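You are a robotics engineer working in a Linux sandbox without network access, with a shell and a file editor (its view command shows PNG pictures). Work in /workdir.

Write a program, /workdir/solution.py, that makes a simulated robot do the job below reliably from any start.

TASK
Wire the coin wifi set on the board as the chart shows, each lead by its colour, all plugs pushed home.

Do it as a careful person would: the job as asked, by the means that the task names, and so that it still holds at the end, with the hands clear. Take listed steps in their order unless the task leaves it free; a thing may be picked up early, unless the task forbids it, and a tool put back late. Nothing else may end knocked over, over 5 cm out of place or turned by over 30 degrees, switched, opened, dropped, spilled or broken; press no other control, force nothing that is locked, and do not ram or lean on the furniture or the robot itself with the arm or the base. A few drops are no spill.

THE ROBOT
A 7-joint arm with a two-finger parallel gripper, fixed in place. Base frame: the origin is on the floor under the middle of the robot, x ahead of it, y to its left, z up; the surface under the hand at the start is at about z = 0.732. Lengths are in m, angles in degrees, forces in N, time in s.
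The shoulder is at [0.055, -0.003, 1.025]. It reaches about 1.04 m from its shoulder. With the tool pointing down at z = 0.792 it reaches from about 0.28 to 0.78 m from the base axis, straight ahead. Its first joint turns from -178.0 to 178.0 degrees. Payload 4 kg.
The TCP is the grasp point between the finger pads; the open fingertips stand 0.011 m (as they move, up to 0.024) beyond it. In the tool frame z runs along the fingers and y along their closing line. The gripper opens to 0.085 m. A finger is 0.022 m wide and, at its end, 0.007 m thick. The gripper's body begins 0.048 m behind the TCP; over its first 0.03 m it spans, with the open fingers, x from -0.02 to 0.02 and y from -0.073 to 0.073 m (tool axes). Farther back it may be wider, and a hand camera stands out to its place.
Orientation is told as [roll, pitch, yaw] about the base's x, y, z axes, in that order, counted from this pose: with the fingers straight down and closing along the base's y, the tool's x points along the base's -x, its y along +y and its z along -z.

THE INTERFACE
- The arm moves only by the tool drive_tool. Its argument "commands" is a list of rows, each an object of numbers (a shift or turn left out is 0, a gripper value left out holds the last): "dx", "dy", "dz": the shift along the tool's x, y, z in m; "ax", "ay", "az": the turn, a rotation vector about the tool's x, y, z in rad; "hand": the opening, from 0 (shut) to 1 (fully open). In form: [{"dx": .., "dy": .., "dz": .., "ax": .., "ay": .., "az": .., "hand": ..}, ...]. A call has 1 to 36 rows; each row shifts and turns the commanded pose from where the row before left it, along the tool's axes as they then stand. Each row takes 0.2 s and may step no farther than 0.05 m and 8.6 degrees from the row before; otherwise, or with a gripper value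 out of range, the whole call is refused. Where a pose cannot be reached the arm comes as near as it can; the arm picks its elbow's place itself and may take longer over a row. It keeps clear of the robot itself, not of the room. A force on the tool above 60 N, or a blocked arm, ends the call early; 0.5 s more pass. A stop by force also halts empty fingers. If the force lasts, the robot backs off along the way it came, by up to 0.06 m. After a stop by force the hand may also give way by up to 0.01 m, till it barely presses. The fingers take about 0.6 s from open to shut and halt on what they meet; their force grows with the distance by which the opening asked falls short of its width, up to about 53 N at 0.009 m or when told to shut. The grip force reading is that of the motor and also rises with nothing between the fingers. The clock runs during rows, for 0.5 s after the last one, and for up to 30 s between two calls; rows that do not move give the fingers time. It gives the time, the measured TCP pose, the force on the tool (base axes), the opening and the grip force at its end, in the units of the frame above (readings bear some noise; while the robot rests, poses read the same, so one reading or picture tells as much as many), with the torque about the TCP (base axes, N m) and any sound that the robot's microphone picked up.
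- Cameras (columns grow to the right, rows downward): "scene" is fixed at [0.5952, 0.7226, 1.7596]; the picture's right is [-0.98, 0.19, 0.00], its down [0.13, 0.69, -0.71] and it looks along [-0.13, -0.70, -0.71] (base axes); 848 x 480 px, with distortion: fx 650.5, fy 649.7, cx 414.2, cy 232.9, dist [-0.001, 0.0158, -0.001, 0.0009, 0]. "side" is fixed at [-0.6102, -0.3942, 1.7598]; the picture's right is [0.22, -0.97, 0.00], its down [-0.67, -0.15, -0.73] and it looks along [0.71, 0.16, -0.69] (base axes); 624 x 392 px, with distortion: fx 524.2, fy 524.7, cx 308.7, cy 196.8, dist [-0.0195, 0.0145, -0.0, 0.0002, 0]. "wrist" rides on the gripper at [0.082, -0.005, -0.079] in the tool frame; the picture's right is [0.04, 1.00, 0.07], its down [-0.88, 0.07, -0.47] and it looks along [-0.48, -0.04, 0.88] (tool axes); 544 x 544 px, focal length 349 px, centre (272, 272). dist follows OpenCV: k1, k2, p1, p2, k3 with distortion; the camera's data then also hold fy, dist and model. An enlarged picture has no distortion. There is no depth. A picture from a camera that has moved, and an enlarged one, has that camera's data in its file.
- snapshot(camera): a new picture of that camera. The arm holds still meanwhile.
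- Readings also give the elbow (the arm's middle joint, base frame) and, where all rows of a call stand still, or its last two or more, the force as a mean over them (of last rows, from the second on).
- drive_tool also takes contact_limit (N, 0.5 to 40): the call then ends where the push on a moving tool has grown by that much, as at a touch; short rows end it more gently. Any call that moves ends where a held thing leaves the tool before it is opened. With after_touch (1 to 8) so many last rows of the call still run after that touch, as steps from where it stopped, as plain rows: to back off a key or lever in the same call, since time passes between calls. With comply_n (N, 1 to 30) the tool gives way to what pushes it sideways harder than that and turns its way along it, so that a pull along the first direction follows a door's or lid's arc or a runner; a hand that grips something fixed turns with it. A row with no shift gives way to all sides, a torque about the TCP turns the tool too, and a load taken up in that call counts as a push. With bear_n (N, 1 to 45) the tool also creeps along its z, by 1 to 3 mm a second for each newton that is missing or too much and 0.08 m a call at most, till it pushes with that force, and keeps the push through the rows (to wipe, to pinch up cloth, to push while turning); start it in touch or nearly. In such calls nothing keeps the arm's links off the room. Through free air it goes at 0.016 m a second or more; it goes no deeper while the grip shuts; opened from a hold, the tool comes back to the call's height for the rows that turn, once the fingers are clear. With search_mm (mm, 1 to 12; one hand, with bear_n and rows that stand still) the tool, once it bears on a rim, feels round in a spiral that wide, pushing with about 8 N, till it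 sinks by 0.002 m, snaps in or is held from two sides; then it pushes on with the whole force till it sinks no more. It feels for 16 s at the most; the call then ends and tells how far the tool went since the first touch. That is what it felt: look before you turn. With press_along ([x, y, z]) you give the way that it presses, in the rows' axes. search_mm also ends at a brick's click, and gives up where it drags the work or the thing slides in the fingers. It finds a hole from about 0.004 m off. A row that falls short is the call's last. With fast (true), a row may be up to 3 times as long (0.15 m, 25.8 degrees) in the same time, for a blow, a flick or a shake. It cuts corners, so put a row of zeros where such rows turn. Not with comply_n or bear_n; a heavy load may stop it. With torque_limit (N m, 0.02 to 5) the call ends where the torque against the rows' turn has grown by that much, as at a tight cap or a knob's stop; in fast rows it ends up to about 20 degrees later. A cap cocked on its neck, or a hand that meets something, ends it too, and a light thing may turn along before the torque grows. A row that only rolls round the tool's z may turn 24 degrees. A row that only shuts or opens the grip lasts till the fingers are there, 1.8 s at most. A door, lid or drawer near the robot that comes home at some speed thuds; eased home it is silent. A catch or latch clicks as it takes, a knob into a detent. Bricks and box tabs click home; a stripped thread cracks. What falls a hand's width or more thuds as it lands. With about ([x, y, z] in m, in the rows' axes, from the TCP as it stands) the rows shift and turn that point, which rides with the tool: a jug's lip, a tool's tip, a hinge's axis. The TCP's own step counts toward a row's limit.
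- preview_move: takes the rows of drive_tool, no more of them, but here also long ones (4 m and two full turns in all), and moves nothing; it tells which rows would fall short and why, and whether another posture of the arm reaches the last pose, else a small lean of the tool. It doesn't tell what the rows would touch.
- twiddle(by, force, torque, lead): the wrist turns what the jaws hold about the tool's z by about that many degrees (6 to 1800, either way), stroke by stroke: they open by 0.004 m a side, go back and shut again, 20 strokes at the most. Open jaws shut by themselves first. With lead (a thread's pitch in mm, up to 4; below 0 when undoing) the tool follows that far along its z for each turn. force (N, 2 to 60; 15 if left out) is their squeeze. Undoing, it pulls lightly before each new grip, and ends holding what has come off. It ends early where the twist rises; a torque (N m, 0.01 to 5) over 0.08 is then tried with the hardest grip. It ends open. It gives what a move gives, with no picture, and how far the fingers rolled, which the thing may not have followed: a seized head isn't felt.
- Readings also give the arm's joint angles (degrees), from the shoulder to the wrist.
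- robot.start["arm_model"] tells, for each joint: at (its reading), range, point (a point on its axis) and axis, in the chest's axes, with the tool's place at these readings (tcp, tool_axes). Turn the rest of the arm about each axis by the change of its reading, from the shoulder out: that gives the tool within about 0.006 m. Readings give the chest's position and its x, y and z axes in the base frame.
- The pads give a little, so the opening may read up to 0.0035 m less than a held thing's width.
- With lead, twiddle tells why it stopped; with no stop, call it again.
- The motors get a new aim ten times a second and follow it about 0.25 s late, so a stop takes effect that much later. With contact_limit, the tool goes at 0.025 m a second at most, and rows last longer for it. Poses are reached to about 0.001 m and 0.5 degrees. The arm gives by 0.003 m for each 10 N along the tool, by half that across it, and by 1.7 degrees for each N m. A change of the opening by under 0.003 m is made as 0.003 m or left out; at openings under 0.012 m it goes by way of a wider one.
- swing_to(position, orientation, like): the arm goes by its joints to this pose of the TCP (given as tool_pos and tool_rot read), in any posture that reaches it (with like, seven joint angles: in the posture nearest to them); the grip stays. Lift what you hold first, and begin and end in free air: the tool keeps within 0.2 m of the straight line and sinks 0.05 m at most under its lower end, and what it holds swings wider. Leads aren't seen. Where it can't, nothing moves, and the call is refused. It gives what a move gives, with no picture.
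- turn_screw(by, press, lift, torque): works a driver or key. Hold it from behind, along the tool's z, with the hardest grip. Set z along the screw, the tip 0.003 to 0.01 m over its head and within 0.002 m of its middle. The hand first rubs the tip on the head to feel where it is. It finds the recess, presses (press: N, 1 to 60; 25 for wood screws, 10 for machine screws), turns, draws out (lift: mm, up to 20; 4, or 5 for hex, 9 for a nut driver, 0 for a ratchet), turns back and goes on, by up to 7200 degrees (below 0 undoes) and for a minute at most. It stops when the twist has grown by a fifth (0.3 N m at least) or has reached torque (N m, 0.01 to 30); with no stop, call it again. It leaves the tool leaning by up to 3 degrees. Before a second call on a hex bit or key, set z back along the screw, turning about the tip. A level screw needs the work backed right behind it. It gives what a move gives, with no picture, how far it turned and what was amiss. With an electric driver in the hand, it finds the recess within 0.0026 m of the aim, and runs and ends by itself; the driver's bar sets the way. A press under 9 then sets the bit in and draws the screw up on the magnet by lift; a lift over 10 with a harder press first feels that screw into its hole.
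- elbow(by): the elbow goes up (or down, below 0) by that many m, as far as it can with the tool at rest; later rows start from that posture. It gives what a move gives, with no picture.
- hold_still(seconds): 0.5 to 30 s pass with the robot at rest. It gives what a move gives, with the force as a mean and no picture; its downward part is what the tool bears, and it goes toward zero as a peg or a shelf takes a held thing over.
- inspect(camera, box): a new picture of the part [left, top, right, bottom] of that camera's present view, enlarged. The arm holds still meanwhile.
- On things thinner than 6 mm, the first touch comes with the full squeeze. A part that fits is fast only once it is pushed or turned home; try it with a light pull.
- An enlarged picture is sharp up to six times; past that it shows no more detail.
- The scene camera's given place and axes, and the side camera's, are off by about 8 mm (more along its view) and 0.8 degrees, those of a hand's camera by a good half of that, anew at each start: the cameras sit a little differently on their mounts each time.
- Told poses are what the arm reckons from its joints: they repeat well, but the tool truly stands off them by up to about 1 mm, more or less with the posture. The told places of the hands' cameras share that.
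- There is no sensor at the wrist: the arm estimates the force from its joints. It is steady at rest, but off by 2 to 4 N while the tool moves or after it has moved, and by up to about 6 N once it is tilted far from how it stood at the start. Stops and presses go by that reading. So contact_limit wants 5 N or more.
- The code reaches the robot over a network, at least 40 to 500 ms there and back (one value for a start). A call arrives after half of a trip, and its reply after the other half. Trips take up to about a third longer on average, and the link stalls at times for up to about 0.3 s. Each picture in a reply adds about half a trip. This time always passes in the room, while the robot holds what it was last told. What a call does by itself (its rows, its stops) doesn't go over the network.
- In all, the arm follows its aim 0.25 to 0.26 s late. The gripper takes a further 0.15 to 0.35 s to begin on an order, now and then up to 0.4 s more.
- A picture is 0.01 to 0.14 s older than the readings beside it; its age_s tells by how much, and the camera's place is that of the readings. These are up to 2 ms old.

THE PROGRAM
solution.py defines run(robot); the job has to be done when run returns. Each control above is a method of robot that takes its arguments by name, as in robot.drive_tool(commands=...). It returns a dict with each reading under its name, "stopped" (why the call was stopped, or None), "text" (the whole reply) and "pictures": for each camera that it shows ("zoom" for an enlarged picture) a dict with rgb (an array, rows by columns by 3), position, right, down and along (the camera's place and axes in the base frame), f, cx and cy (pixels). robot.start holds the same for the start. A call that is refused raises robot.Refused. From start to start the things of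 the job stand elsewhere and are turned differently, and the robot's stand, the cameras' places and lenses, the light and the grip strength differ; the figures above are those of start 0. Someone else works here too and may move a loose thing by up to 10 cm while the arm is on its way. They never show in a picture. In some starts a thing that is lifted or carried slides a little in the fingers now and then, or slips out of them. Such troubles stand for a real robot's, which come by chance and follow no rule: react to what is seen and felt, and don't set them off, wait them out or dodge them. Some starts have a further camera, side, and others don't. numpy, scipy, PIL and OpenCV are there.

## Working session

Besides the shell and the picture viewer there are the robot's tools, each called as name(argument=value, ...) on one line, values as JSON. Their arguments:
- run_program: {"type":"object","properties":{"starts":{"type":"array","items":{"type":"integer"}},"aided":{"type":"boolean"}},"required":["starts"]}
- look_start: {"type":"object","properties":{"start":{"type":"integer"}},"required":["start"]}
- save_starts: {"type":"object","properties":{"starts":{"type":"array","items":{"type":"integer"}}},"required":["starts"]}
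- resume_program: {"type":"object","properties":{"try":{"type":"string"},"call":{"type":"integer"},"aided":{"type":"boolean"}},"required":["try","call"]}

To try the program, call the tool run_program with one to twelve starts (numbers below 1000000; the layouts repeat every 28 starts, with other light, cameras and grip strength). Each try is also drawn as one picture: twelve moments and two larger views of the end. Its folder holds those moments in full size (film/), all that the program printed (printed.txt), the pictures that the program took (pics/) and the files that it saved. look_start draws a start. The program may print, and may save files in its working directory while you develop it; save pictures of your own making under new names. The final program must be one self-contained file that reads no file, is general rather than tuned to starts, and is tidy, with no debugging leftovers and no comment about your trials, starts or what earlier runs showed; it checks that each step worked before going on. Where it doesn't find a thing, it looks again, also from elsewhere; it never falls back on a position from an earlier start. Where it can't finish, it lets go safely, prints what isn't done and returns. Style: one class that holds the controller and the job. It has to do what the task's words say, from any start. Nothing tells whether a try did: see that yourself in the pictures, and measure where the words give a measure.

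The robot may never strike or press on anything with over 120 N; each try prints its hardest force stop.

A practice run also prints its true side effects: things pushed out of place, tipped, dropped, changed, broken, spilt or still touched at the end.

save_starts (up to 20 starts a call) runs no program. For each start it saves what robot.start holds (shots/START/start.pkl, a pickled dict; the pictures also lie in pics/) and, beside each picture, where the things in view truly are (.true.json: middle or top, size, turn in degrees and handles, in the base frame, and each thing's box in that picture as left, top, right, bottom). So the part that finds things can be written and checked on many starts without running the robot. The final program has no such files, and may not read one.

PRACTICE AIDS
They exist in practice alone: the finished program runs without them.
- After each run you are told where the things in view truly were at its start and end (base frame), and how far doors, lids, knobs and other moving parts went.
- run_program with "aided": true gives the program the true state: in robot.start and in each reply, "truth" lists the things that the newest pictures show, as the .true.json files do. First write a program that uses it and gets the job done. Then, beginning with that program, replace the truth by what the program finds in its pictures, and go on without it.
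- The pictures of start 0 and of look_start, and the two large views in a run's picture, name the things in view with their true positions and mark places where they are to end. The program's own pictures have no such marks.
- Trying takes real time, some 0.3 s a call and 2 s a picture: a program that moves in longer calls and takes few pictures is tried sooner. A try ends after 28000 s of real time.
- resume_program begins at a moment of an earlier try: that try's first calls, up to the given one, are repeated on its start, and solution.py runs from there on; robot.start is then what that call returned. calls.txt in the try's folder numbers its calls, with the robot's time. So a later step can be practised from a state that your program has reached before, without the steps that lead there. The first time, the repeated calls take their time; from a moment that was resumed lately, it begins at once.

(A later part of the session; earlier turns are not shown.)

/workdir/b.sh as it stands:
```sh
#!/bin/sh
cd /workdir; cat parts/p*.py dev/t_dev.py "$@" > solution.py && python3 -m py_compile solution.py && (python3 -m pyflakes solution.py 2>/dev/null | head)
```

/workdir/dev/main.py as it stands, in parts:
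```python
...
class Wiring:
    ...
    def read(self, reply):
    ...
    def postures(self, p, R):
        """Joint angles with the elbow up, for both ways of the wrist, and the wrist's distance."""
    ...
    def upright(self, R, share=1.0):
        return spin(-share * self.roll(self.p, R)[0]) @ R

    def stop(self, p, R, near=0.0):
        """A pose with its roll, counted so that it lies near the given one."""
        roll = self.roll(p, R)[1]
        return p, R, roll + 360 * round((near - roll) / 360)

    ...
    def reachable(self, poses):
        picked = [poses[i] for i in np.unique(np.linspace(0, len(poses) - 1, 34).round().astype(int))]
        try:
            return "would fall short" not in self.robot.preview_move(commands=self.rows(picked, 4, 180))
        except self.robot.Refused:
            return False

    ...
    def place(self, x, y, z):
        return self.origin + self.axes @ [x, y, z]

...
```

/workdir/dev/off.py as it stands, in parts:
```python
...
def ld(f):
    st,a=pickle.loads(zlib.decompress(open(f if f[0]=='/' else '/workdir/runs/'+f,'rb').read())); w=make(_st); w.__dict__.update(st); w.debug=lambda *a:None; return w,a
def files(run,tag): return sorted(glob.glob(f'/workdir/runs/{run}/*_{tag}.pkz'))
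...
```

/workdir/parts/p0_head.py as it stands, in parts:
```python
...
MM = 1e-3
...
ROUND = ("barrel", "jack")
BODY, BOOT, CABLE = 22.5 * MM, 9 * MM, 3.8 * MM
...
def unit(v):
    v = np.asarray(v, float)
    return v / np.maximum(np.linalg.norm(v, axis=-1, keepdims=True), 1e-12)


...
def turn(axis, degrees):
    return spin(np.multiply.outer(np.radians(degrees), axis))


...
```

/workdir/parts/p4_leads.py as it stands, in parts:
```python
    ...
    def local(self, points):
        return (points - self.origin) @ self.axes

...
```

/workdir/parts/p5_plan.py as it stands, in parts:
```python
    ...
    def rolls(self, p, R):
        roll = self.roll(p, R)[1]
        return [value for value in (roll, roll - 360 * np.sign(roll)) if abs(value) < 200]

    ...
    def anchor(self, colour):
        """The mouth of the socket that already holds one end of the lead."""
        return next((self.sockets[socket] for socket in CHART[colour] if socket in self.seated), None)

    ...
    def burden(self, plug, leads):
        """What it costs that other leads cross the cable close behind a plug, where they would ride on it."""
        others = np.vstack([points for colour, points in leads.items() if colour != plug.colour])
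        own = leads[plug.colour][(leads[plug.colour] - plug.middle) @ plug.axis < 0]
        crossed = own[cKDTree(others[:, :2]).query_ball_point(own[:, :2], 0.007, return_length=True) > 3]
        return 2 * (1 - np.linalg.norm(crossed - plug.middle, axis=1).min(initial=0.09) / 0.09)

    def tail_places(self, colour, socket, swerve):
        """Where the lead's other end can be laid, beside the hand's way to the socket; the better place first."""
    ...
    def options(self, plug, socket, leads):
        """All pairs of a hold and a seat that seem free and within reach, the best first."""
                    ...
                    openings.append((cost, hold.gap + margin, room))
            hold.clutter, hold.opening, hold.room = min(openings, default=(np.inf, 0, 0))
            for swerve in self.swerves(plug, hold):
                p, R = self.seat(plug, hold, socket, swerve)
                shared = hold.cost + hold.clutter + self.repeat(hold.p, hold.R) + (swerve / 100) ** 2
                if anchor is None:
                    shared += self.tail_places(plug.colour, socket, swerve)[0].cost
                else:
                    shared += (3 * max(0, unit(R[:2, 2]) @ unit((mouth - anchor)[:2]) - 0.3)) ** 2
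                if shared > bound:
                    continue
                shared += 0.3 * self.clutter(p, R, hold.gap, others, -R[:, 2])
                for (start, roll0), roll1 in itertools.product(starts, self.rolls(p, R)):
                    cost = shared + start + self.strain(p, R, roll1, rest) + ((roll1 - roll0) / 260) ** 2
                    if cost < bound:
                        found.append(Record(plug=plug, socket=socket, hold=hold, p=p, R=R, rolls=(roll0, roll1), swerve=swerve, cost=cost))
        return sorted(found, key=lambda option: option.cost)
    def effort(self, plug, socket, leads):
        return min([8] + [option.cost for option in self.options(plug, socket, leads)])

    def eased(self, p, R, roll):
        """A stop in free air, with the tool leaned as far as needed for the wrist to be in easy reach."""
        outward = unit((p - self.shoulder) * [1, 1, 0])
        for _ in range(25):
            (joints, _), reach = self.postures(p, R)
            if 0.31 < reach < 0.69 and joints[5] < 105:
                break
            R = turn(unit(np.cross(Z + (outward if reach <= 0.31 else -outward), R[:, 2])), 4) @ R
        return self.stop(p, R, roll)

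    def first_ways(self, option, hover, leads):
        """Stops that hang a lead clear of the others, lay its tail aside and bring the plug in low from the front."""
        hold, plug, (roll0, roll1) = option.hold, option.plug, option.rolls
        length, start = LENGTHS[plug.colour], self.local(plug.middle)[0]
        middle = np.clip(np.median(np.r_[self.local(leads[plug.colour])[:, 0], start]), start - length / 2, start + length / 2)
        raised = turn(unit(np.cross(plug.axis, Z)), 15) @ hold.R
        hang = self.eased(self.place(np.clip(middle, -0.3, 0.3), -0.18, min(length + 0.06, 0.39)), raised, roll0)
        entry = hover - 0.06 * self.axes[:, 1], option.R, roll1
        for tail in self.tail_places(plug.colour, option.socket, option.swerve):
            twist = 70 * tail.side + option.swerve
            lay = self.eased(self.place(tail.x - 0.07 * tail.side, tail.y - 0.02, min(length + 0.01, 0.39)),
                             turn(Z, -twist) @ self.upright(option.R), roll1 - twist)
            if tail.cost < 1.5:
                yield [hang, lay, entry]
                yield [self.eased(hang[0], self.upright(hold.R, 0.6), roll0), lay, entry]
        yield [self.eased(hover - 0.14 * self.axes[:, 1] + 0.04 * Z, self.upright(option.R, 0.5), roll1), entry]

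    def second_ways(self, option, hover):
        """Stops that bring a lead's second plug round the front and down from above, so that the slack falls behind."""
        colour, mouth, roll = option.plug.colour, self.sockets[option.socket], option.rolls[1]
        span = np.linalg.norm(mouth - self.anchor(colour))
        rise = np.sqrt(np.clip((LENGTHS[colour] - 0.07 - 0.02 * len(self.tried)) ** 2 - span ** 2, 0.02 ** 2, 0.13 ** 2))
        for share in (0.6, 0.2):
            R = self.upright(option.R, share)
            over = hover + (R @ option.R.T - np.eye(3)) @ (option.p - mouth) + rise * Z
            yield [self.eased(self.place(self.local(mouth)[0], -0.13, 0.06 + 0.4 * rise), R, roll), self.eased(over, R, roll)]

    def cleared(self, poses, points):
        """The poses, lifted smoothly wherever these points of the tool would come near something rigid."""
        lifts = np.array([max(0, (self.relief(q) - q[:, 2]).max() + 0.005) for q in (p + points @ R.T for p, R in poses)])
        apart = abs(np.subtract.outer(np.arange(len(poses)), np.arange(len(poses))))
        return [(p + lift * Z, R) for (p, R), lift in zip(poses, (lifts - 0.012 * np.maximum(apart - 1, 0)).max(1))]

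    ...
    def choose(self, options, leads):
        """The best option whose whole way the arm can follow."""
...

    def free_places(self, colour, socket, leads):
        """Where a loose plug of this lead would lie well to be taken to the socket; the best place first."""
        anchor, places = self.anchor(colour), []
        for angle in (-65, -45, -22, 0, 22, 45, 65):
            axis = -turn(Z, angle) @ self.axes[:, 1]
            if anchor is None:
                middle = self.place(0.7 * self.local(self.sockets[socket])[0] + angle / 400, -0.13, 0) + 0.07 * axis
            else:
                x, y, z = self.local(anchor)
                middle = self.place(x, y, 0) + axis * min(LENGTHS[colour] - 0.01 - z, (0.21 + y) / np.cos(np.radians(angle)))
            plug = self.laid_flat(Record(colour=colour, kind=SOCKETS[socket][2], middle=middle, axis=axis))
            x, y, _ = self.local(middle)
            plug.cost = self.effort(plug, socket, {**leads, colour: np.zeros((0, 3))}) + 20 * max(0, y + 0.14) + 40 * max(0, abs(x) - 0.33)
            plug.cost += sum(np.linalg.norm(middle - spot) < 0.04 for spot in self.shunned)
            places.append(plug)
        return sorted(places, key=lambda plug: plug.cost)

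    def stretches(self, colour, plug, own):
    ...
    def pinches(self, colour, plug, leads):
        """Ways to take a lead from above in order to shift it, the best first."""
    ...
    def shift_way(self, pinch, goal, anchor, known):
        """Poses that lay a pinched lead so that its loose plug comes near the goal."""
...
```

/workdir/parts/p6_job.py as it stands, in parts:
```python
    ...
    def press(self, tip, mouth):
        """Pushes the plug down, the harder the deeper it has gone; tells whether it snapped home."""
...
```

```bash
        yaw = (heading(goal.axis) - heading(part.axis) + 180) % 360 - 180
        drift = heading(pinch.p - self.shoulder) - heading(end - self.shoulder)
        roll = np.clip(pinch.roll + drift + np.clip(yaw, -100, 100), -140, 140)
        R = turn(Z, roll - drift - pinch.roll) @ self.upright(pinch.R)
        _, y, z = self.local(pinch.p)
        level = self.origin[2] + max(0.2 if anchor is None else 0.16 if y > -0.075 else 0.08, z + 0.02)
        stops = [(np.r_[pinch.p[:2], level], pinch.R, pinch.roll), self.eased(np.r_[end[:2], min(level, self.origin[2] + 0.11)], R, roll),
                 self.eased(np.r_[end[:2], self.origin[2] + 0.04], R, roll)]
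        return self.cleared([stops[0][:2]] + self.route(stops, 0.02, 7), np.vstack(self.hand_points(0.025)))
E
cat > parts/p6_job.py <<'E'

    # ------------------------------------------------------------------ handling a plug

    def rise(self):
        """Lifts the empty hand out of the leads, and slips off a cable that has caught on a finger."""
        x, y, z = self.local(self.p)
        for lean, out in ((None, 0), (0, 0.13), (55, 0), (-25, 0.13), (60, -0.03)):
            if lean is not None:
                self.debug("hooked", lean)
                low = self.place(x, y - out / 4, max(z, 0.12))
                R = self.eased(low, turn(self.axes[:, 0], lean) @ self.upright(self.R), 0)[1]
                self.move(low, contact_limit=20)
                self.follow([(low, R), (low - out * self.axes[:, 1], R)], contact_limit=SNAG)
            if self.p[2] > self.origin[2] + 0.25 or self.move(np.r_[self.p[:2], self.origin[2] + 0.26], contact_limit=SNAG):
                return

    def descend(self, p, R, room):
        """Lowers the open fingers to a pose; close to the ground they feel for it."""
        if room < 0.003:
            self.move(p + 0.006 * unit(p - self.p), step=0.002, contact_limit=6)
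            if self.p[2] > p[2] + 0.0035:
                raise Setback("something lies under the fingers")
            p = p * [1, 1, 0] + max(self.p[2] + 0.0006, p[2] - 0.001) * Z
        self.move(p, R, step=0.003)

    def pick(self, option):
        """Takes the plug; gives its middle and axes in the tool's frame."""
        hold, plug = option.hold, option.plug
        self.tried.append((hold.p, hold.R))
        self.grip(hold.opening)
        if not self.travel(self.above(hold.p + 0.05 * hold.back), hold.R, option.rolls[0]):
            raise Setback("the hand can't be turned to the plug")
        if not (self.move(hold.p + 0.05 * hold.back, hold.R) and self.align(hold.p + 0.025 * hold.back, hold.R)):
            raise Setback("the plug is out of reach")
        view = self.picture(plug.middle, 0.07)
        seen = self.snap_outline([view], [self.tint(view, plug.colour)], plug, (2.5, 1.5, 0.8, 0.8),
                                 np.r_[1.5 - 1.4 * abs(plug.axes[2]), 0.003, 0.003, 0.003])
        self.debug("pre", view, seen, plug)
        if seen.fit < 0.3 or np.linalg.norm(seen.middle - plug.middle) > 0.004:
            raise Setback("the plug has moved")
        shift = hold.R[:, 1] * ((seen.middle - plug.middle) @ hold.R[:, 1])
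        self.align(hold.p + shift + 0.006 * hold.back, hold.R)
        self.descend(hold.p + shift, hold.R, hold.room)
        held = Record(colour=plug.colour, kind=plug.kind, middle=(plug.middle - self.p) @ hold.R * [1, 0, 1], axes=hold.R.T @ plug.axes)
        self.grip(0.0)
        self.debug("grip", hold, held)
        if abs(self.width - hold.gap) > 0.0012:
            self.grip(hold.opening)
            raise Setback("the plug is not properly in the fingers")
        return held

    def in_hand(self, held):
        """The held plug as the wrist camera now sees it, in the tool's frame."""
        plug = Record(colour=held.colour, kind=held.kind, middle=self.p + self.R @ held.middle, axes=self.R @ held.axes)
        view = self.picture(plug.middle, 0.07)
        view.width += 0.003
        plug = self.snap_outline([view], [self.tint(view, plug.colour)], plug, (4, 3, 2, 1.2, 0.8, 0.8),
                                 np.r_[1, 1, 1, 0.002 + 0.05 * abs(held.axes[1])])
        self.debug("hand", view, plug, held)
        return Record(colour=held.colour, kind=held.kind, middle=(plug.middle - self.p) @ self.R * [1, 0, 1],
                      axes=self.R.T @ plug.axes) if plug.fit > 0.3 else held

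    def press(self, tip, mouth):
        """Pushes the plug down, the harder the deeper it has gone; tells whether it snapped home."""
        rest, heard, start, rim = self.force[2], len(self.sounds), self.p, 0.0
        depths, loads = [], []  # debug
        for _ in range(16):
            depth, load = mouth[2] - (self.p + self.R @ tip)[2], self.force[2] - rest
            depths.append(depth), loads.append(load)  # debug
            limit = np.clip(12 + 8 * (depth - rim) / MM, 10, 42)
            snapped = "snap" in self.sounds[heard:]
            if load > limit - 2:
                break
            self.move(self.p - min(0.002 if snapped else 0.004, (limit - load) / 2200) * Z)
            if snapped:
                break
        self.debug("press", depths, loads, self.p - start)
        for _ in range(5):
            if self.force[2] < rest + 5:
                break
            self.move(self.p + (self.force[2] - rest) / 2200 * Z, step=0.005)
        return "snap" in self.sounds[heard:]

    def insert(self, held, option):
        """Pushes the held plug home, trying round the socket's middle if it meets the rim."""
        mouth = self.sockets[option.socket]
        tip = held.middle + (BODY / 2 + PLUGS[held.kind][5] * MM) * self.scale * held.axes[:, 0]
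        upright = spin(np.cross(option.R @ held.axes[:, 0], -Z)) @ option.R
        ahead = unit(upright[:, 2] * [1, 1, 0])
        for along, across, twist in PECKS:
            R = turn(Z, twist * (held.kind not in ROUND)) @ upright
            if not self.align(mouth + MM * ((along - 0.5) * ahead + across * np.cross(Z, ahead) + 3 * Z) - R @ tip, R):
                return False
            if self.press(tip, mouth):
                return True
            self.move(self.p + max(0.0, mouth[2] + 0.005 - (self.p + self.R @ tip)[2]) * Z, step=0.005)
            if self.width < option.hold.gap - 0.004:
                return False
        return False

    def carry(self, poses):
        """Follows the poses with a lead in the fingers; gives up when the lead keeps pulling."""
        for _ in range(2):
            if self.follow(poses, contact_limit=TUG):
                return True
            self.debug("tug")
            poses = poses[self.progress(poses):]
        return False

    def progress(self, poses):
        return int(np.argmin([np.linalg.norm(p - self.p) + 0.05 * np.linalg.norm(R - self.R) for p, R in poses]))

    def put_back(self, option):
        """Carries the plug back along its way and lays it down."""
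        if self.width > option.hold.gap - 0.004 and self.carry(option.route[self.progress(option.route)::-1]):
            self.move(option.hold.p + 0.004 * Z, step=0.005, contact_limit=6)
        self.grip(option.hold.opening + 0.004)

    def draw_out(self, colour, plug, socket, leads):
        """Takes a lead from above and lays its loose end on a free part of the table."""
        for pinch in self.pinches(colour, plug, leads)[:1]:
            if not plug or pinch.part.span > 0.035:
                self.refresh(leads, self.close_views(pinch.part.middle, pinch.part.axis), pinch.part.middle)
        for pinch, goal in itertools.product(self.pinches(colour, plug, leads)[:8], self.free_places(colour, socket, leads)[:3]):
            way = self.shift_way(pinch, goal, self.anchor(colour), plug is not None)
            if not self.can_follow(pinch.p, pinch.R, pinch.roll, way):
                continue
            self.tried.append((pinch.p, pinch.R))
            self.grip(pinch.opening)
            if self.travel(self.above(pinch.p), pinch.R, pinch.roll) and self.align(pinch.p + 0.02 * Z, pinch.R):
                if not self.move(pinch.p - 0.003 * Z, step=0.003, contact_limit=6):
                    self.move(self.p + 0.5 * MM * Z)
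                self.grip(0.0)
                self.debug("pinch", pinch, goal)
                if self.width > 0.0008:
                    self.shunned.append(goal.middle)
                    self.carry(way)
                self.grip(pinch.opening + 0.004)
            return

    def loose_plugs(self, colour, kinds):
        """Surveys ever more of the table for the lead's loose plugs; yields them with the points of all leads."""
        anchor = self.anchor(colour)
        areas = [(*self.extents.pop(colour), -0.14)] if colour in self.extents else []
        if anchor is None:
            areas += [(-0.33, 0.33, -0.14), (-0.33, 0.33, -0.03)]
        else:
            x, reach = self.local(anchor)[0], LENGTHS[colour] - 0.17
            areas += [(max(-0.33, x - reach), min(0.33, x + reach), y) for y in (-0.14, -0.02)]
        for low, high, y in areas:
            views, leads = self.survey(low, high, y)
            for other in CHART:
                if other not in self.extents and high - low > 0.6 and self.anchor(other) is None:
                    ends = self.spot_plugs(views, other, [SOCKETS[CHART[other][0]][2]], leads[other])[:2]
                    if len(ends) == 2:
                        self.extents[other] = sorted(self.local(plug.middle)[0] for plug in ends)
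            plugs = [plug for plug in self.spot_plugs(views, colour, kinds, leads[colour])
                     if anchor is None or 0.035 < np.linalg.norm(plug.middle - anchor - 0.02 * Z) < LENGTHS[colour] + 0.03]
            self.debug("survey", views, leads, plugs[:3])
            yield plugs[:3], {name: self.thin(points) for name, points in leads.items()}

    def sockets_for(self, plug):
        """The free sockets that a plug may go to, with the cost of leaving the order of work."""
        free = [socket for socket in CHART[plug.colour] if socket not in self.seated]
        return {socket: 2.0 * k for k, socket in enumerate(free) if SOCKETS[socket][2] == plug.kind}

    def promise(self, guess, leads):
        """What it will probably cost to go on with a roughly placed plug."""
        cost = 10 * max(0, 0.85 - guess.score) + sum(np.linalg.norm(guess.middle - spot) < 0.01 for spot in self.shunned)
        if self.anchor(guess.colour) is None:
            socket, extra = next(iter(self.sockets_for(guess).items()))
            cost += extra + self.burden(guess, leads) + self.effort(self.laid_flat(guess), socket, leads)
        return cost

    def plan(self, colour, patience):
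        """Finds a loose plug of the lead and a way to bring it to a socket; shifts the lead if there is none."""
        free = [socket for socket in CHART[colour] if socket not in self.seated]
        kinds, awkward, surveys = sorted({SOCKETS[socket][2] for socket in free}), [], []
        for guesses, leads in self.loose_plugs(colour, kinds):
            surveys.append(leads)
            for guess in sorted(guesses, key=lambda guess: self.promise(guess, leads)):
                if len(awkward) == len(free) or any(np.linalg.norm(guess.middle - plug.middle) < 0.02 for plug in awkward):
                    continue
                self.shunned.append(guess.middle)
                views = self.close_views(guess.middle, guess.axis)
                plug = self.fit_plug(views, guess, kinds)
                self.debug("measure", views, plug)
                if plug.fit < 0.4:
                    continue
                self.refresh(leads, views, plug.middle)
                for socket, extra in self.sockets_for(plug).items():
                    options = self.options(plug, socket, leads)
                    option = self.choose([option for option in options if option.cost + extra < patience], leads)
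                    self.debug("plan", plug, socket, leads, options, option)
                    if option:
                        return option
                awkward.append(plug)
            if awkward:
                self.draw_out(colour, awkward[0], next(iter(self.sockets_for(awkward[0]))), leads)
                raise Setback("its plug did not lie so that it could be taken")
        self.draw_out(colour, None, free[0], max(surveys, key=lambda leads: len(leads[colour])))
        raise Setback("its loose plug was not to be seen")

    def connect(self, colour, patience):
        """Brings one more plug of this lead home."""
        option = self.plan(colour, patience)
        held = self.pick(option)
        arrived = self.carry(option.route)
        if self.width < option.hold.gap - 0.004:
            self.grip(0.025)
            raise Setback("the plug slipped out of the fingers")
        if not (arrived and self.insert(self.in_hand(held), option)):
            self.put_back(option)
            raise Setback("the plug did not go in" if arrived else "the lead was caught on the way")
        self.seated.add(option.socket)
        self.tried, self.shunned = [], []
        self.grip(option.hold.gap + 0.009)
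        self.move(self.p - 0.06 * self.R[:, 2], contact_limit=SNAG)
        tail = self.tail_places(colour, option.socket, option.swerve)[0]
        self.extents[colour] = (0.7 * tail.x + 0.3 * self.local(self.sockets[option.socket])[0],) * 2

    # ------------------------------------------------------------------ the job

    def check_sockets(self):
        """Looks at every plug that was pushed home, and strikes off those that no longer are."""
        views = {name: [] for name in DEVICES}
        for pair in zip(list(DEVICES)[::2], list(DEVICES)[1::2]):
            x, used = np.mean([DEVICES[name][0] for name in pair]) * MM, {socket.split()[0] for socket in self.seated} & set(pair)
            for side, back in ((-0.15, 0.06), (0, 0.2), (0.15, 0.06)) if used else ():
                self.look(self.place(x, -0.01, 0.055), self.place(x + side, -back, 0.36))
                for name in used:
                    views[name].append(self.picture(self.place(DEVICES[name][0] * MM, -0.01, 0.06), 0.14))
        self.debug("check", views)
        for colour, sockets in CHART.items():
            for socket in self.seated & set(sockets):
                if not (self.stands_in(views[socket.split()[0]], colour, socket)
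                        or self.stands_in(self.close_views(self.sockets[socket] + 0.015 * Z, self.axes[:, 1]), colour, socket)):
                    print(f"The {colour} plug has come out of {socket}.")
                    self.seated.remove(socket)
                    self.extents.pop(colour, None)
        self.sounds = ""

    def missing(self):
        return [(colour, socket) for colour, sockets in CHART.items() for socket in sockets if socket not in self.seated]

    def wire(self):
        """Goes through the chart. A lead that keeps failing waits till the others have had their turn."""
        setbacks = dict.fromkeys(SOCKETS, 0)
        while self.missing() and sum(setbacks.values()) < 60:
            colour, socket = min(self.missing(), key=lambda item: sum(setbacks[name] for name in CHART[item[0]]) // 8)
            try:
                self.connect(colour, min(3 + setbacks[socket], 7))
                self.rise()
                self.debug("seated", colour)
                if "pop" in self.sounds or not self.missing():
                    self.check_sockets()
            except (Setback, self.robot.Refused) as reason:
                print(f"The {colour} lead: {reason}.")
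                setbacks[socket] += 1
                self.rise()
                self.debug("setback", colour, reason)
                if "pop" in self.sounds:
                    self.check_sockets()

    def work(self):
        if not self.find_board():
            print("Not done: the board was not found.")
            return
        self.wire()
        for colour, socket in self.missing():
            print(f"Not done: the {colour} lead is not in {socket}.")


def run(robot):
    Wiring(robot).work()
E
python3 - <<'E'
f='/workdir/parts/p0_head.py'; s=open(f).read()
s=s.replace("self.seated, self.extents, self.failed = set(), {}, []","self.seated, self.extents, self.tried, self.shunned = set(), {}, [], []")
s=s.replace("Setback = RuntimeError","""# Pulls (N) at which a cable counts as caught: on the empty hand, and when a lead is carried.
SNAG, TUG = 8, 11
# Where a plug is tried round its socket's middle: along and across the hand (mm), and turned (degrees).
PECKS = ((0, 0, 0), (1.4, 0, 0), (-1.4, 0, 0), (0, 1.3, 0), (0, -1.3, 0), (2.8, 0, 0), (-2.8, 0, 0), (0.7, 0.6, 7), (-0.7, -0.6, -7))
Setback = RuntimeError""")
open(f,'w').write(s)
f='/workdir/dev/t_dev.py'; s=open(f).read()
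s=s.replace("V,p,pairs=a; s.log(tag,s.pl(p),s.tr(p),[float(round(q.cost,1)) for q in pairs])","V,p=a; s.log(tag,s.pl(p),s.tr(p))")
s=s.replace("slant {o.hold.slant:.0f}","slant {np.degrees(np.arccos(o.hold.R[:,2]@p.axis)):.0f}").replace(" edge {o.hold.edgewise}","").replace("swerve {o.swerve}","swerve {o.swerve:.0f} n {len(o.route)}")
s=s.replace("s.local(p.middle)*1000,'span',round(p.span,3)","s.local(p.part.middle)*1000,'span',round(p.part.span,3)")
s=s.replace("""        elif tag=='check': s.dump(tag,*a)""","""        elif tag=='check': s.dump(tag,*a)
        elif tag=='stands':
            so,q,h=a; s.st=getattr(s,'st','')+f"{so[:3]}{so[-3:]} {q.fit:.2f} {(q.middle-h.middle)[2]*1000:.1f}|"
        elif tag in('tug','hooked'): s.log(tag.upper(),*a,s.local(s.p)*1000,s.force@s.axes,s.reply['stopped'][:90] if s.reply['stopped'] else ''); s.scene(tag)""")
s=s.replace("""            s.n+=1
""","""            s.n+=1
            if time.time()-s.t0>WALL: raise KeyboardInterrupt('wall')
""")
s=s.replace("s.r=robot; s.n=0;","s.r=robot; s.n=0; s.t0=time.time();")
s=s.replace("class Counter:","WALL=3300\nclass Counter:")
s=s.replace("""    def find_board(s):""","""    def check_sockets(s):
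        s.st=''; b=set(s.seated); super().check_sockets(); s.log('CHECK lost',b-s.seated,s.st)
    def find_board(s):""")
s=s.replace("    except Exception:\n        d.log","    except BaseException:\n        d.log")
s=s.replace("elif 'fall short' in o['text']: s.log('preview',o['text'][:260].replace('\\n',' '))","elif 'fall short' in o['text']: print(s.n,o['text'][:400].replace('\\n',' '),file=open('prev.txt','a'))")
s=s.replace("print('seated',len(d.seated),'pops',d.sounds.count('pop'))","print('seated',len(d.seated))")
s=s.replace("s.log(tag,f'{seen.fit:.2f}',(seen.middle-p.middle)@p.axes*1000,s.joints)","s.log(tag,f'{seen.fit:.2f}',(seen.middle-p.middle)@p.axes*1000)")
open(f,'w').write(s)
E
sed -i 's/rest, heard, start, rim = self.force\[2\], len(self.sounds), self.p, 0.0/rest, heard, start = self.force[2], len(self.sounds), self.p/; s/(depth - rim)/depth/' parts/p6_job.py
./b.sh; cat dev/o_plan.py; grep -h "preview" runs/009_start0/log.txt | head -2
```

```text
from off import *
for run in sys.argv[1:]:
  for f in files(run,'plan'):
    w,(p,so,L,o)=ld(f); L={c:w.thin(P) for c,P in L.items()}; t=time.time(); O=w.options(p,so,L); t=time.time()-t
    q=O[0] if O else None
    if q and q.cost<1: continue
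    print(os.path.basename(f)[:4],p.colour,(w.local(p.middle)*1000).round(),so,f'{t:.1f}s',len(O),q and f"{q.cost:.1f} s{q.hold.slant:.0f} c{q.hold.clutter:.1f} r{q.rolls[0]:.0f},{q.rolls[1]:.0f} {'B' if q.hold.R[:,0]@p.axis<0 else 'A'} sw{q.swerve}")
    if not q or q.cost>3:
        t=time.time(); g=w.free_place(p.colour,so,L); P=w.pinches(p.colour,p,L); print('   goal',(w.local(g.middle)*1000).round(),round(g.cost,1),len(P),P and (P[0].cost.round(1),P[0].span.round(3),(w.local(P[0].middle)*1000).round()),round(time.time()-t,1))
89 t110 preview would fall short: row 20, 21, 22, 23, 24 (row 20: joint 4 at its end (1 is at the shoulder); short by 0.018 m and 6.0 degrees; another posture of the arm reaches the last pose)
90 t110 preview would fall short: row 20, 21, 22, 23, 24, 25 (row 20: joint 4, 5 at its end (1 is at the shoulder); short by 0.018 m and 6.0 degrees; another posture of the arm reaches the last pose)
```

```bash
cd /workdir && python3 - <<'E'
f='parts/p6_job.py'; s=open(f).read()
s=s.replace('''    def press(self, tip, mouth):
        """Pushes the plug down, the harder the deeper it has gone; tells whether it snapped home."""''','''    def press(self, tip, rim):
        """Pushes the plug down, the harder the farther it is past the rim; tells whether it snapped home, and its level."""''')
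s=s.replace("depth, load = mouth[2] - (self.p + self.R @ tip)[2], self.force[2] - rest","depth, load = rim - (self.p + self.R @ tip)[2], self.force[2] - rest")
s=s.replace('''        return "snap" in self.sounds[heard:]
''','''        return "snap" in self.sounds[heard:], rim - depth
''')
s=s.replace("        ahead = unit(upright[:, 2] * [1, 1, 0])\n","        ahead, rim = unit(upright[:, 2] * [1, 1, 0]), mouth[2]\n")
s=s.replace('''            if self.press(tip, mouth):
                return True
''','''            snapped, level = self.press(tip, rim)
            if snapped:
                return True
            rim = np.clip(level, rim, mouth[2] + 0.002)
''')
open(f,'w').write(s)
f='parts/p0_head.py'; s=open(f).read()
s=s.replace("(0, -1.3, 0), (2.8, 0, 0), (-2.8, 0, 0), (0.7, 0.6, 7), (-0.7, -0.6, -7))","(0, -1.3, 0), (0, 0, 0), (2.8, 0, 0), (-2.8, 0, 0),\n         (0.7, 0.6, 7), (-0.7, -0.6, -7))")
open(f,'w').write(s)
E
cat > dev/o_plan.py <<'E'
from off import *
def fake(w):
    def r(poses):
        P=np.array([p for p,_ in poses]); R=np.array([R for _,R in poses]); (j,_),d=w.postures(P,R); w.nprev+=1
        return d.min()>0.25 and d.max()<0.733 and j[:,5].max()<120
    w.reachable=r; w.nprev=0
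C=[];T=[]
for run in sys.argv[1:]:
  for f in files(run,'plan'):
    w,(p,so,L,o)=ld(f); w.tried=[]; w.shunned=[]; fake(w); t=time.time(); O=w.options(p,so,L); q=w.choose(O,L); t=time.time()-t
    C.append(q.cost if q else 9); T.append(t)
    if q and q.cost<2.5 and w.nprev==1: continue
    print(run[4:],os.path.basename(f)[:4],p.colour,(w.local(p.middle)*1000).round(),so,len(O),'prev',w.nprev,q and f"{q.cost:.1f} h{q.hold.cost:.1f} c{q.hold.clutter:.1f} r{q.rolls[0]:.0f},{q.rolls[1]:.0f} {'B' if q.hold.R[:,0]@p.axis<0 else 'A'} sw{q.swerve:.0f} n{len(q.route)}",f'b{w.burden(p,L):.1f}')
    if not q or q.cost>3:
        t=time.time(); g=w.free_places(p.colour,so,L)[0]; P=w.pinches(p.colour,p,L); print('   goal',(w.local(g.middle)*1000).round(),round(g.cost,1),len(P),P and f"{P[0].cost:.1f} {P[0].part.span:.3f} {w.reachable(w.shift_way(P[0],g,w.anchor(p.colour),True))}",round(time.time()-t,1))
print(len(C),np.percentile(C,[25,50,75,90]),np.mean(T))
E
python3 dev/o_plan.py 009_start0 009_start3 009_start4 009_start15
```

```text
start0 0255 orange [  45. -139.    6.] supply 12VB 48 prev 6 1.1 h0.1 c0.5 r116,-37 B sw-25 n69 b0.0
start0 0494 green [ -88. -289.    7.] controller LAN 10 prev 6 2.2 h0.6 c0.0 r-130,-180 A sw0 n54 b0.0
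start0 0558 green [-155. -118.   15.] injector DATA 12 prev 1 7.3 h1.5 c3.9 r161,169 A sw-21 n27 b1.9
   goal [  64. -191.    6.] 2.2 105 0.5 0.036 True 1.0
start0 0863 yellow [  78. -177.    7.] injector OUT 9 prev 11 2.2 h0.6 c0.0 r141,195 A sw0 n45 b1.8
start0 0912 yellow [398. -91.  10.] aerial LAN 0 prev 0 None b1.7
   goal [ 323. -210.    6.] 0.1 45 1.0 0.031 True 0.9
start0 0949 yellow [ 282. -227.    9.] aerial LAN 4 prev 1 7.2 h0.6 c0.0 r-134,121 A sw-90 n55 b1.9
   goal [ 323. -210.    6.] 0.1 277 0.2 0.039 True 1.1
start0 0985 yellow [ 340. -174.   12.] aerial LAN 1 prev 1 7.7 h0.7 c0.0 r-107,121 A sw-90 n52 b1.9
   goal [ 323. -210.    6.] 0.1 243 0.2 0.040 True 1.4
start0 1079 blue [  42. -117.    8.] controller WAN 0 prev 0 None b0.0
   goal [-127. -210.    6.] 0.7 32 0.6 0.033 True 0.9
start0 1163 yellow [   8. -200.    9.] aerial LAN 2 prev 1 6.3 h0.6 c0.0 r114,121 A sw-90 n34 b0.0
   goal [ 323. -210.    6.] 0.1 296 0.2 0.038 True 1.2
start4 0089 white [  92. -211.    3.] supply 5V 10 prev 1 2.9 h0.1 c2.8 r-64,-4 B sw0 n43 b1.9
start4 0253 white [ 300. -190.    7.] controller 5V 6 prev 3 2.1 h0.7 c0.0 r105,-11 B sw-16 n35 b1.9
start4 0348 orange [-316. -186.    4.] injector 12V 0 prev 0 None b1.1
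   goal [  88. -208.    5.] 0.2 220 0.4 0.000 True 1.0
start4 0900 yellow [ 162. -117.    8.] aerial LAN 0 prev 0 None b0.7
   goal [  10. -160.    6.] 0.3 58 0.4 0.000 True 0.9
start4 0909 yellow [-115.  -85.    8.] aerial LAN 0 prev 0 None b1.8
   goal [  10. -160.    6.] 0.3 46 1.5 0.026 True 0.9
start4 0997 yellow [ 70. -37.  40.] injector OUT 0 prev 0 None b1.8
   goal [ 159. -210.    6.] 1.6 130 3.1 0.123 True 1.1
start4 1429 green [177. -59.  22.] controller LAN 1 prev 1 6.2 h1.1 c4.1 r105,-14 B sw-21 n31 b1.8
   goal [ 103. -205.    6.] 0.5 126 4.7 0.058 True 1.3
start4 1464 green [158. -67.  40.] controller LAN 16 prev 1 5.3 h0.7 c3.9 r146,-10 B sw-18 n36 b1.9
   goal [ 103. -205.    6.] 0.5 184 1.7 0.076 True 1.4
start4 1501 green [158. -67.  40.] controller LAN 16 prev 1 5.4 h0.7 c3.9 r143,-8 B sw-15 n35 b1.9
   goal [ 103. -205.    6.] 0.4 208 1.7 0.076 True 1.6
start15 0087 white [ 32. -86.   5.] supply 5V 0 prev 0 None b1.9
   goal [-325. -160.    4.] 0.2 44 2.2 0.094 True 0.7
start15 0461 red [-183.  -18.   66.] supply 12VA 161 prev 1 4.1 h0.2 c3.0 r-81,1 B sw25 n51 b1.9
   goal [  34. -179.    6.] 1.1 230 2.7 0.063 True 2.2
start15 0810 purple [ 418. -208.    5.] controller COIN 8 prev 1 2.6 h0.6 c0.3 r-112,-159 A sw25 n36 b0.0
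start15 0925 purple [ 41. -30.  57.] controller COIN 48 prev 1 5.8 h0.0 c4.4 r28,-5 B sw0 n24 b1.9
   goal [  63. -198.    5.] 1.4 292 1.3 0.041 True 3.0
start15 1011 yellow [  97. -104.    8.] aerial LAN 11 prev 1 5.6 h0.8 c4.7 r73,7 B sw-17 n51 b1.8
   goal [ 318. -195.    6.] 0.7 99 3.5 0.112 True 2.0
start15 1057 yellow [ 73. -87.   9.] injector OUT 0 prev 0 None b1.9
   goal [ 161. -210.    6.] 1.1 194 1.7 0.033 True 1.6
start15 1291 white [ 19. -88.  14.] supply 5V 15 prev 1 5.4 h0.7 c4.4 r-35,-22 B sw0 n25 b1.9
   goal [ -94. -143.    4.] 2.0 64 3.9 0.146 True 1.2
start15 1326 white [ 29. -11.  49.] supply 5V 0 prev 0 None b1.8
   goal [ -94. -143.    4.] 2.5 68 0.9 0.057 True 1.0
start15 1361 white [28. -5. 54.] supply 5V 0 prev 0 None b1.5
   goal [ -94. -143.    4.] 2.4 162 1.6 0.084 True 1.6
85 [0.463 1.11  2.92  9.   ] 0.22920169830322265
```

```bash
cd /workdir && python3 - <<'E'
f='parts/p5_plan.py'; s=open(f).read()
s=s.replace('''        others = np.vstack([points for colour, points in leads.items() if colour != plug.colour])
        own = leads[plug.colour][(leads[plug.colour] - plug.middle) @ plug.axis < 0]
        crossed = own[cKDTree(others[:, :2]).query_ball_point(own[:, :2], 0.007, return_length=True) > 3]
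''','''        others = np.vstack([points for colour, points in leads.items() if colour != plug.colour])
        own = leads[plug.colour][(leads[plug.colour] - plug.middle) @ plug.axis < -BODY / 2]
        crossed = own[cKDTree(others).query_ball_point(own, 0.008, return_length=True) > 8]
''')
s=s.replace("shared += (3 * max(0, unit(R[:2, 2]) @ unit((mouth - anchor)[:2]) - 0.3)) ** 2","shared += max(0, unit(R[:2, 2]) @ unit((mouth - anchor)[:2])) ** 2")
a=s.index("    def eased(self"); b=s.index("    def first_ways")
s=s[:a]+'''    def eased(self, p, R, margin=0.05):
        """A pose in free air, with the tool leaned as far as needed for the wrist to be within reach."""
        outward = unit((p - self.shoulder) * [1, 1, 0])
        for _ in range(50):
            (joints, _), reach = self.postures(p, R)
            if 0.26 + margin < reach < 0.735 - margin and joints[5] < 120 - 300 * margin:
                break
            R = turn(unit(np.cross(Z + (outward if reach <= 0.26 + margin else -outward), R[:, 2])), 2) @ R
        return p, R

'''+s[b:]
a=s.index("        raised = turn("); b=s.index("    def second_ways")
s=s[:a]+'''        hang = self.place(np.clip(middle, -0.3, 0.3), -0.18, min(length + 0.06, 0.39))
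        entry = hover - 0.06 * self.axes[:, 1], option.R, roll1
        for tail in self.tail_places(plug.colour, option.socket, option.swerve):
            twist = 70 * tail.side + option.swerve
            lay = self.eased(self.place(tail.x - 0.07 * tail.side, tail.y - 0.02, min(length + 0.01, 0.39)),
                             turn(Z, -twist) @ self.upright(option.R))
            for R in (turn(unit(np.cross(plug.axis, Z)), 15) @ hold.R, self.upright(hold.R, 0.6)) if tail.cost < 1.5 else ():
                yield [self.stop(*self.eased(hang, R), roll0), self.stop(*lay, roll1 - twist), entry]
        yield [self.stop(hover - 0.14 * self.axes[:, 1] + 0.04 * Z, self.upright(option.R, 0.5), roll1), entry]

'''+s[b:]
a=s.index("        for share in (0.6, 0.2):"); b=s.index("    def cleared")
s=s[:a]+'''        for tilt in (turn(self.axes[:, 0], -28 + abs(option.swerve) / 9), np.eye(3)):
            over = hover + (tilt - np.eye(3)) @ (option.p - mouth) + rise * Z
            front = self.place(self.local(mouth)[0], -0.13, 0.06 + 0.4 * rise)
            yield [self.stop(*self.eased(p, tilt @ option.R), roll) for p in (front, over)]

'''+s[b:]
s=s.replace('''        """The poses, lifted smoothly wherever these points of the tool would come near something rigid."""
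''','''        """The poses, kept within reach and lifted wherever these points of the tool would come near something rigid."""
        poses = [self.eased(p, R, 0.015) for p, R in poses]
''')
s=s.replace("def free_places(self, colour, socket, leads):","def free_places(self, colour, socket, leads, edgewise):")
s=s.replace('''            x, y, _ = self.local(middle)
            plug.cost = self.effort(plug, socket, {**leads, colour: np.zeros((0, 3))}) + 20 * max(0, y + 0.14) + 40 * max(0, abs(x) - 0.33)
''','''            x, y, _ = self.local(middle)
            plug.cost = 20 * max(0, y + 0.14) + 40 * max(0, abs(x) - 0.33)
            for roll in (0, 90 * edgewise):
                plug.axes, plug.middle = plug.axes @ turn(X, roll), plug.middle + roll / 45 * MM * Z
                plug.cost += self.effort(plug, socket, {**leads, colour: np.zeros((0, 3))}) / 2
''')
open(f,'w').write(s)
f='parts/p6_job.py'; s=open(f).read()
s=s.replace("@ self.upright(self.R), 0)[1]","@ self.upright(self.R), 0.015)[1]")
s=s.replace("        for pinch, goal in itertools.product(self.pinches(colour, plug, leads)[:8], self.free_places(colour, socket, leads)[:3]):",
"""        edgewise = plug is not None and plug.kind not in ROUND and abs(plug.axes[2, 1]) > abs(plug.axes[2, 2])
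        for pinch, goal in itertools.product(self.pinches(colour, plug, leads)[:8], self.free_places(colour, socket, leads, edgewise)[:3]):""")
open(f,'w').write(s)
f='dev/o_plan.py'; s=open(f).read()
s=s.replace("w.free_places(p.colour,so,L)","w.free_places(p.colour,so,L,p.kind not in ROUND and abs(p.axes[2,1])>abs(p.axes[2,2]))").replace("if not q or q.cost>3:","if (not q or q.cost>3) and p.kind not in ROUND and abs(p.axes[2,1])>abs(p.axes[2,2]):").replace("if q and q.cost<2.5 and w.nprev==1: continue","if q and (q.cost<2.5 or q.hold.clutter>2) and w.nprev==1: continue")
open(f,'w').write(s)
E
python3 dev/o_plan.py 009_start0 009_start3 009_start4 009_start12; ./b.sh
```

```text
start0 0912 yellow [398. -91.  10.] aerial LAN 0 prev 0 None b0.0Traceback (most recent call last):
  File "/workdir/dev/o_plan.py", line 15, in <module>
    t=time.time(); g=w.free_places(p.colour,so,L,p.kind not in ROUND and abs(p.axes[2,1])>abs(p.axes[2,2]))[0]; P=w.pinches(p.colour,p,L); print('   goal',(w.local(g.middle)*1000).round(),round(g.cost,1),len(P),P and f"{P[0].cost:.1f} {P[0].part.span:.3f} {w.reachable(w.shift_way(P[0],g,w.anchor(p.colour),True))}",round(time.time()-t,1))
                                                                                                                                                                                                                                                                             ~~~~~~~~~~~^^^^^^^^^^^^^^^^^^^^^^^^^^^^^^^^
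  File "/workdir/dev/main.py", line 1076, in shift_way
    return self.cleared([stops[0][:2]] + self.route(stops, 0.02, 7), np.vstack(self.hand_points(0.025)))
                                         ~~~~~~~~~~^^^^^^^^^^^^^^^^
  File "/workdir/dev/main.py", line 205, in route
    marks = [np.r_[p, self.roll(p, R)[0], np.radians(roll + heading(p - self.shoulder) + 180)] for p, R, roll in stops]
                                                                                                   ^^^^^^^^^^
ValueError: not enough values to unpack (expected 3, got 2)
```

```bash
cd /workdir && python3 - <<'E'
f='parts/p5_plan.py'; s=open(f).read()
a=s.index("        stops = [(np.r_[pinch.p[:2], level]"); b=s.index("        return self.cleared([stops[0][:2]]")
s=s[:a]+'''        stops = [(np.r_[pinch.p[:2], level], pinch.R, pinch.roll)]
        stops += [(np.r_[end[:2], min(level, self.origin[2] + height)], R, roll) for height in (0.11, 0.04)]
'''+s[b:]
open(f,'w').write(s)
E
python3 dev/o_plan.py 009_start0 009_start3 009_start4 009_start12; ./b.sh
```

```text
start0 0912 yellow [398. -91.  10.] aerial LAN 0 prev 0 None b0.0
   goal [ -34. -210.    8.] 1.5 45 1.0 0.031 True 1.7
start0 0949 yellow [ 282. -227.    9.] aerial LAN 3 prev 1 3.8 h0.6 c0.0 r-134,121 A sw-90 n56 b0.0
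   goal [ -34. -210.    8.] 1.5 277 0.2 0.039 True 1.8
start0 0985 yellow [ 340. -174.   12.] aerial LAN 1 prev 1 4.3 h0.7 c0.0 r-107,121 A sw-90 n53 b0.0
   goal [ -34. -210.    8.] 1.6 243 0.2 0.040 True 2.2
start0 1079 blue [  42. -117.    8.] controller WAN 0 prev 0 None b0.0
   goal [-127. -210.    8.] 4.3 32 0.6 0.033 True 1.7
start0 1163 yellow [   8. -200.    9.] aerial LAN 2 prev 1 2.9 h0.6 c0.0 r114,121 A sw-90 n34 b0.0
start4 0253 white [ 300. -190.    7.] controller 5V 15 prev 3 1.9 h0.7 c0.0 r105,-11 B sw-16 n35 b0.0
start4 0348 orange [-316. -186.    4.] injector 12V 0 prev 0 None b1.0
start4 0900 yellow [ 162. -117.    8.] aerial LAN 0 prev 0 None b0.0
   goal [  10. -160.    8.] 4.2 58 0.4 0.000 True 1.4
start4 0909 yellow [-115.  -85.    8.] aerial LAN 0 prev 0 None b0.0
   goal [  10. -160.    8.] 4.2 46 1.5 0.026 True 1.4
start4 0997 yellow [ 70. -37.  40.] injector OUT 0 prev 0 None b0.8
start12 0612 green [-68. -98.  18.] controller LAN 29 prev 1 3.4 h1.0 c0.8 r-54,-41 B sw-40 n23 b0.4
   goal [ 166. -191.    8.] 3.7 228 1.0 0.032 True 2.4
start12 0645 green [  99. -166.   13.] controller LAN 16 prev 1 2.9 h0.7 c0.4 r55,-43 B sw-43 n28 b1.6
start12 0682 green [ 100. -166.   12.] controller LAN 11 prev 1 2.8 h0.7 c0.3 r55,-37 B sw-37 n27 b1.6
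start12 1127 blue [  45. -102.    6.] controller WAN 0 prev 0 None b1.3
start12 1163 blue [  45. -102.    6.] controller WAN 0 prev 0 None b1.2
start12 1200 blue [  -0. -174.    7.] controller WAN 0 prev 0 None b0.0
   goal [-127. -210.    8.] 2.5 162 0.0 0.035 True 2.4
start12 1386 green [ 143. -129.    7.] controller LAN 3 prev 1 5.2 h1.3 c1.1 r66,-14 B sw-15 n26 b0.0
start12 1423 green [ 108. -172.    9.] controller LAN 11 prev 1 3.3 h1.1 c0.4 r35,-35 B sw-35 n25 b0.0
start12 1456 green [ 106. -166.    8.] controller LAN 5 prev 1 3.7 h1.3 c0.3 r33,-23 B sw-23 n22 b0.0
start12 1507 blue [ -34. -215.    6.] controller WAN 7 prev 1 2.7 h0.7 c0.0 r-154,-184 A sw0 n27 b0.0
87 [0.417 1.224 2.918 7.971] 0.2452860810290808
```

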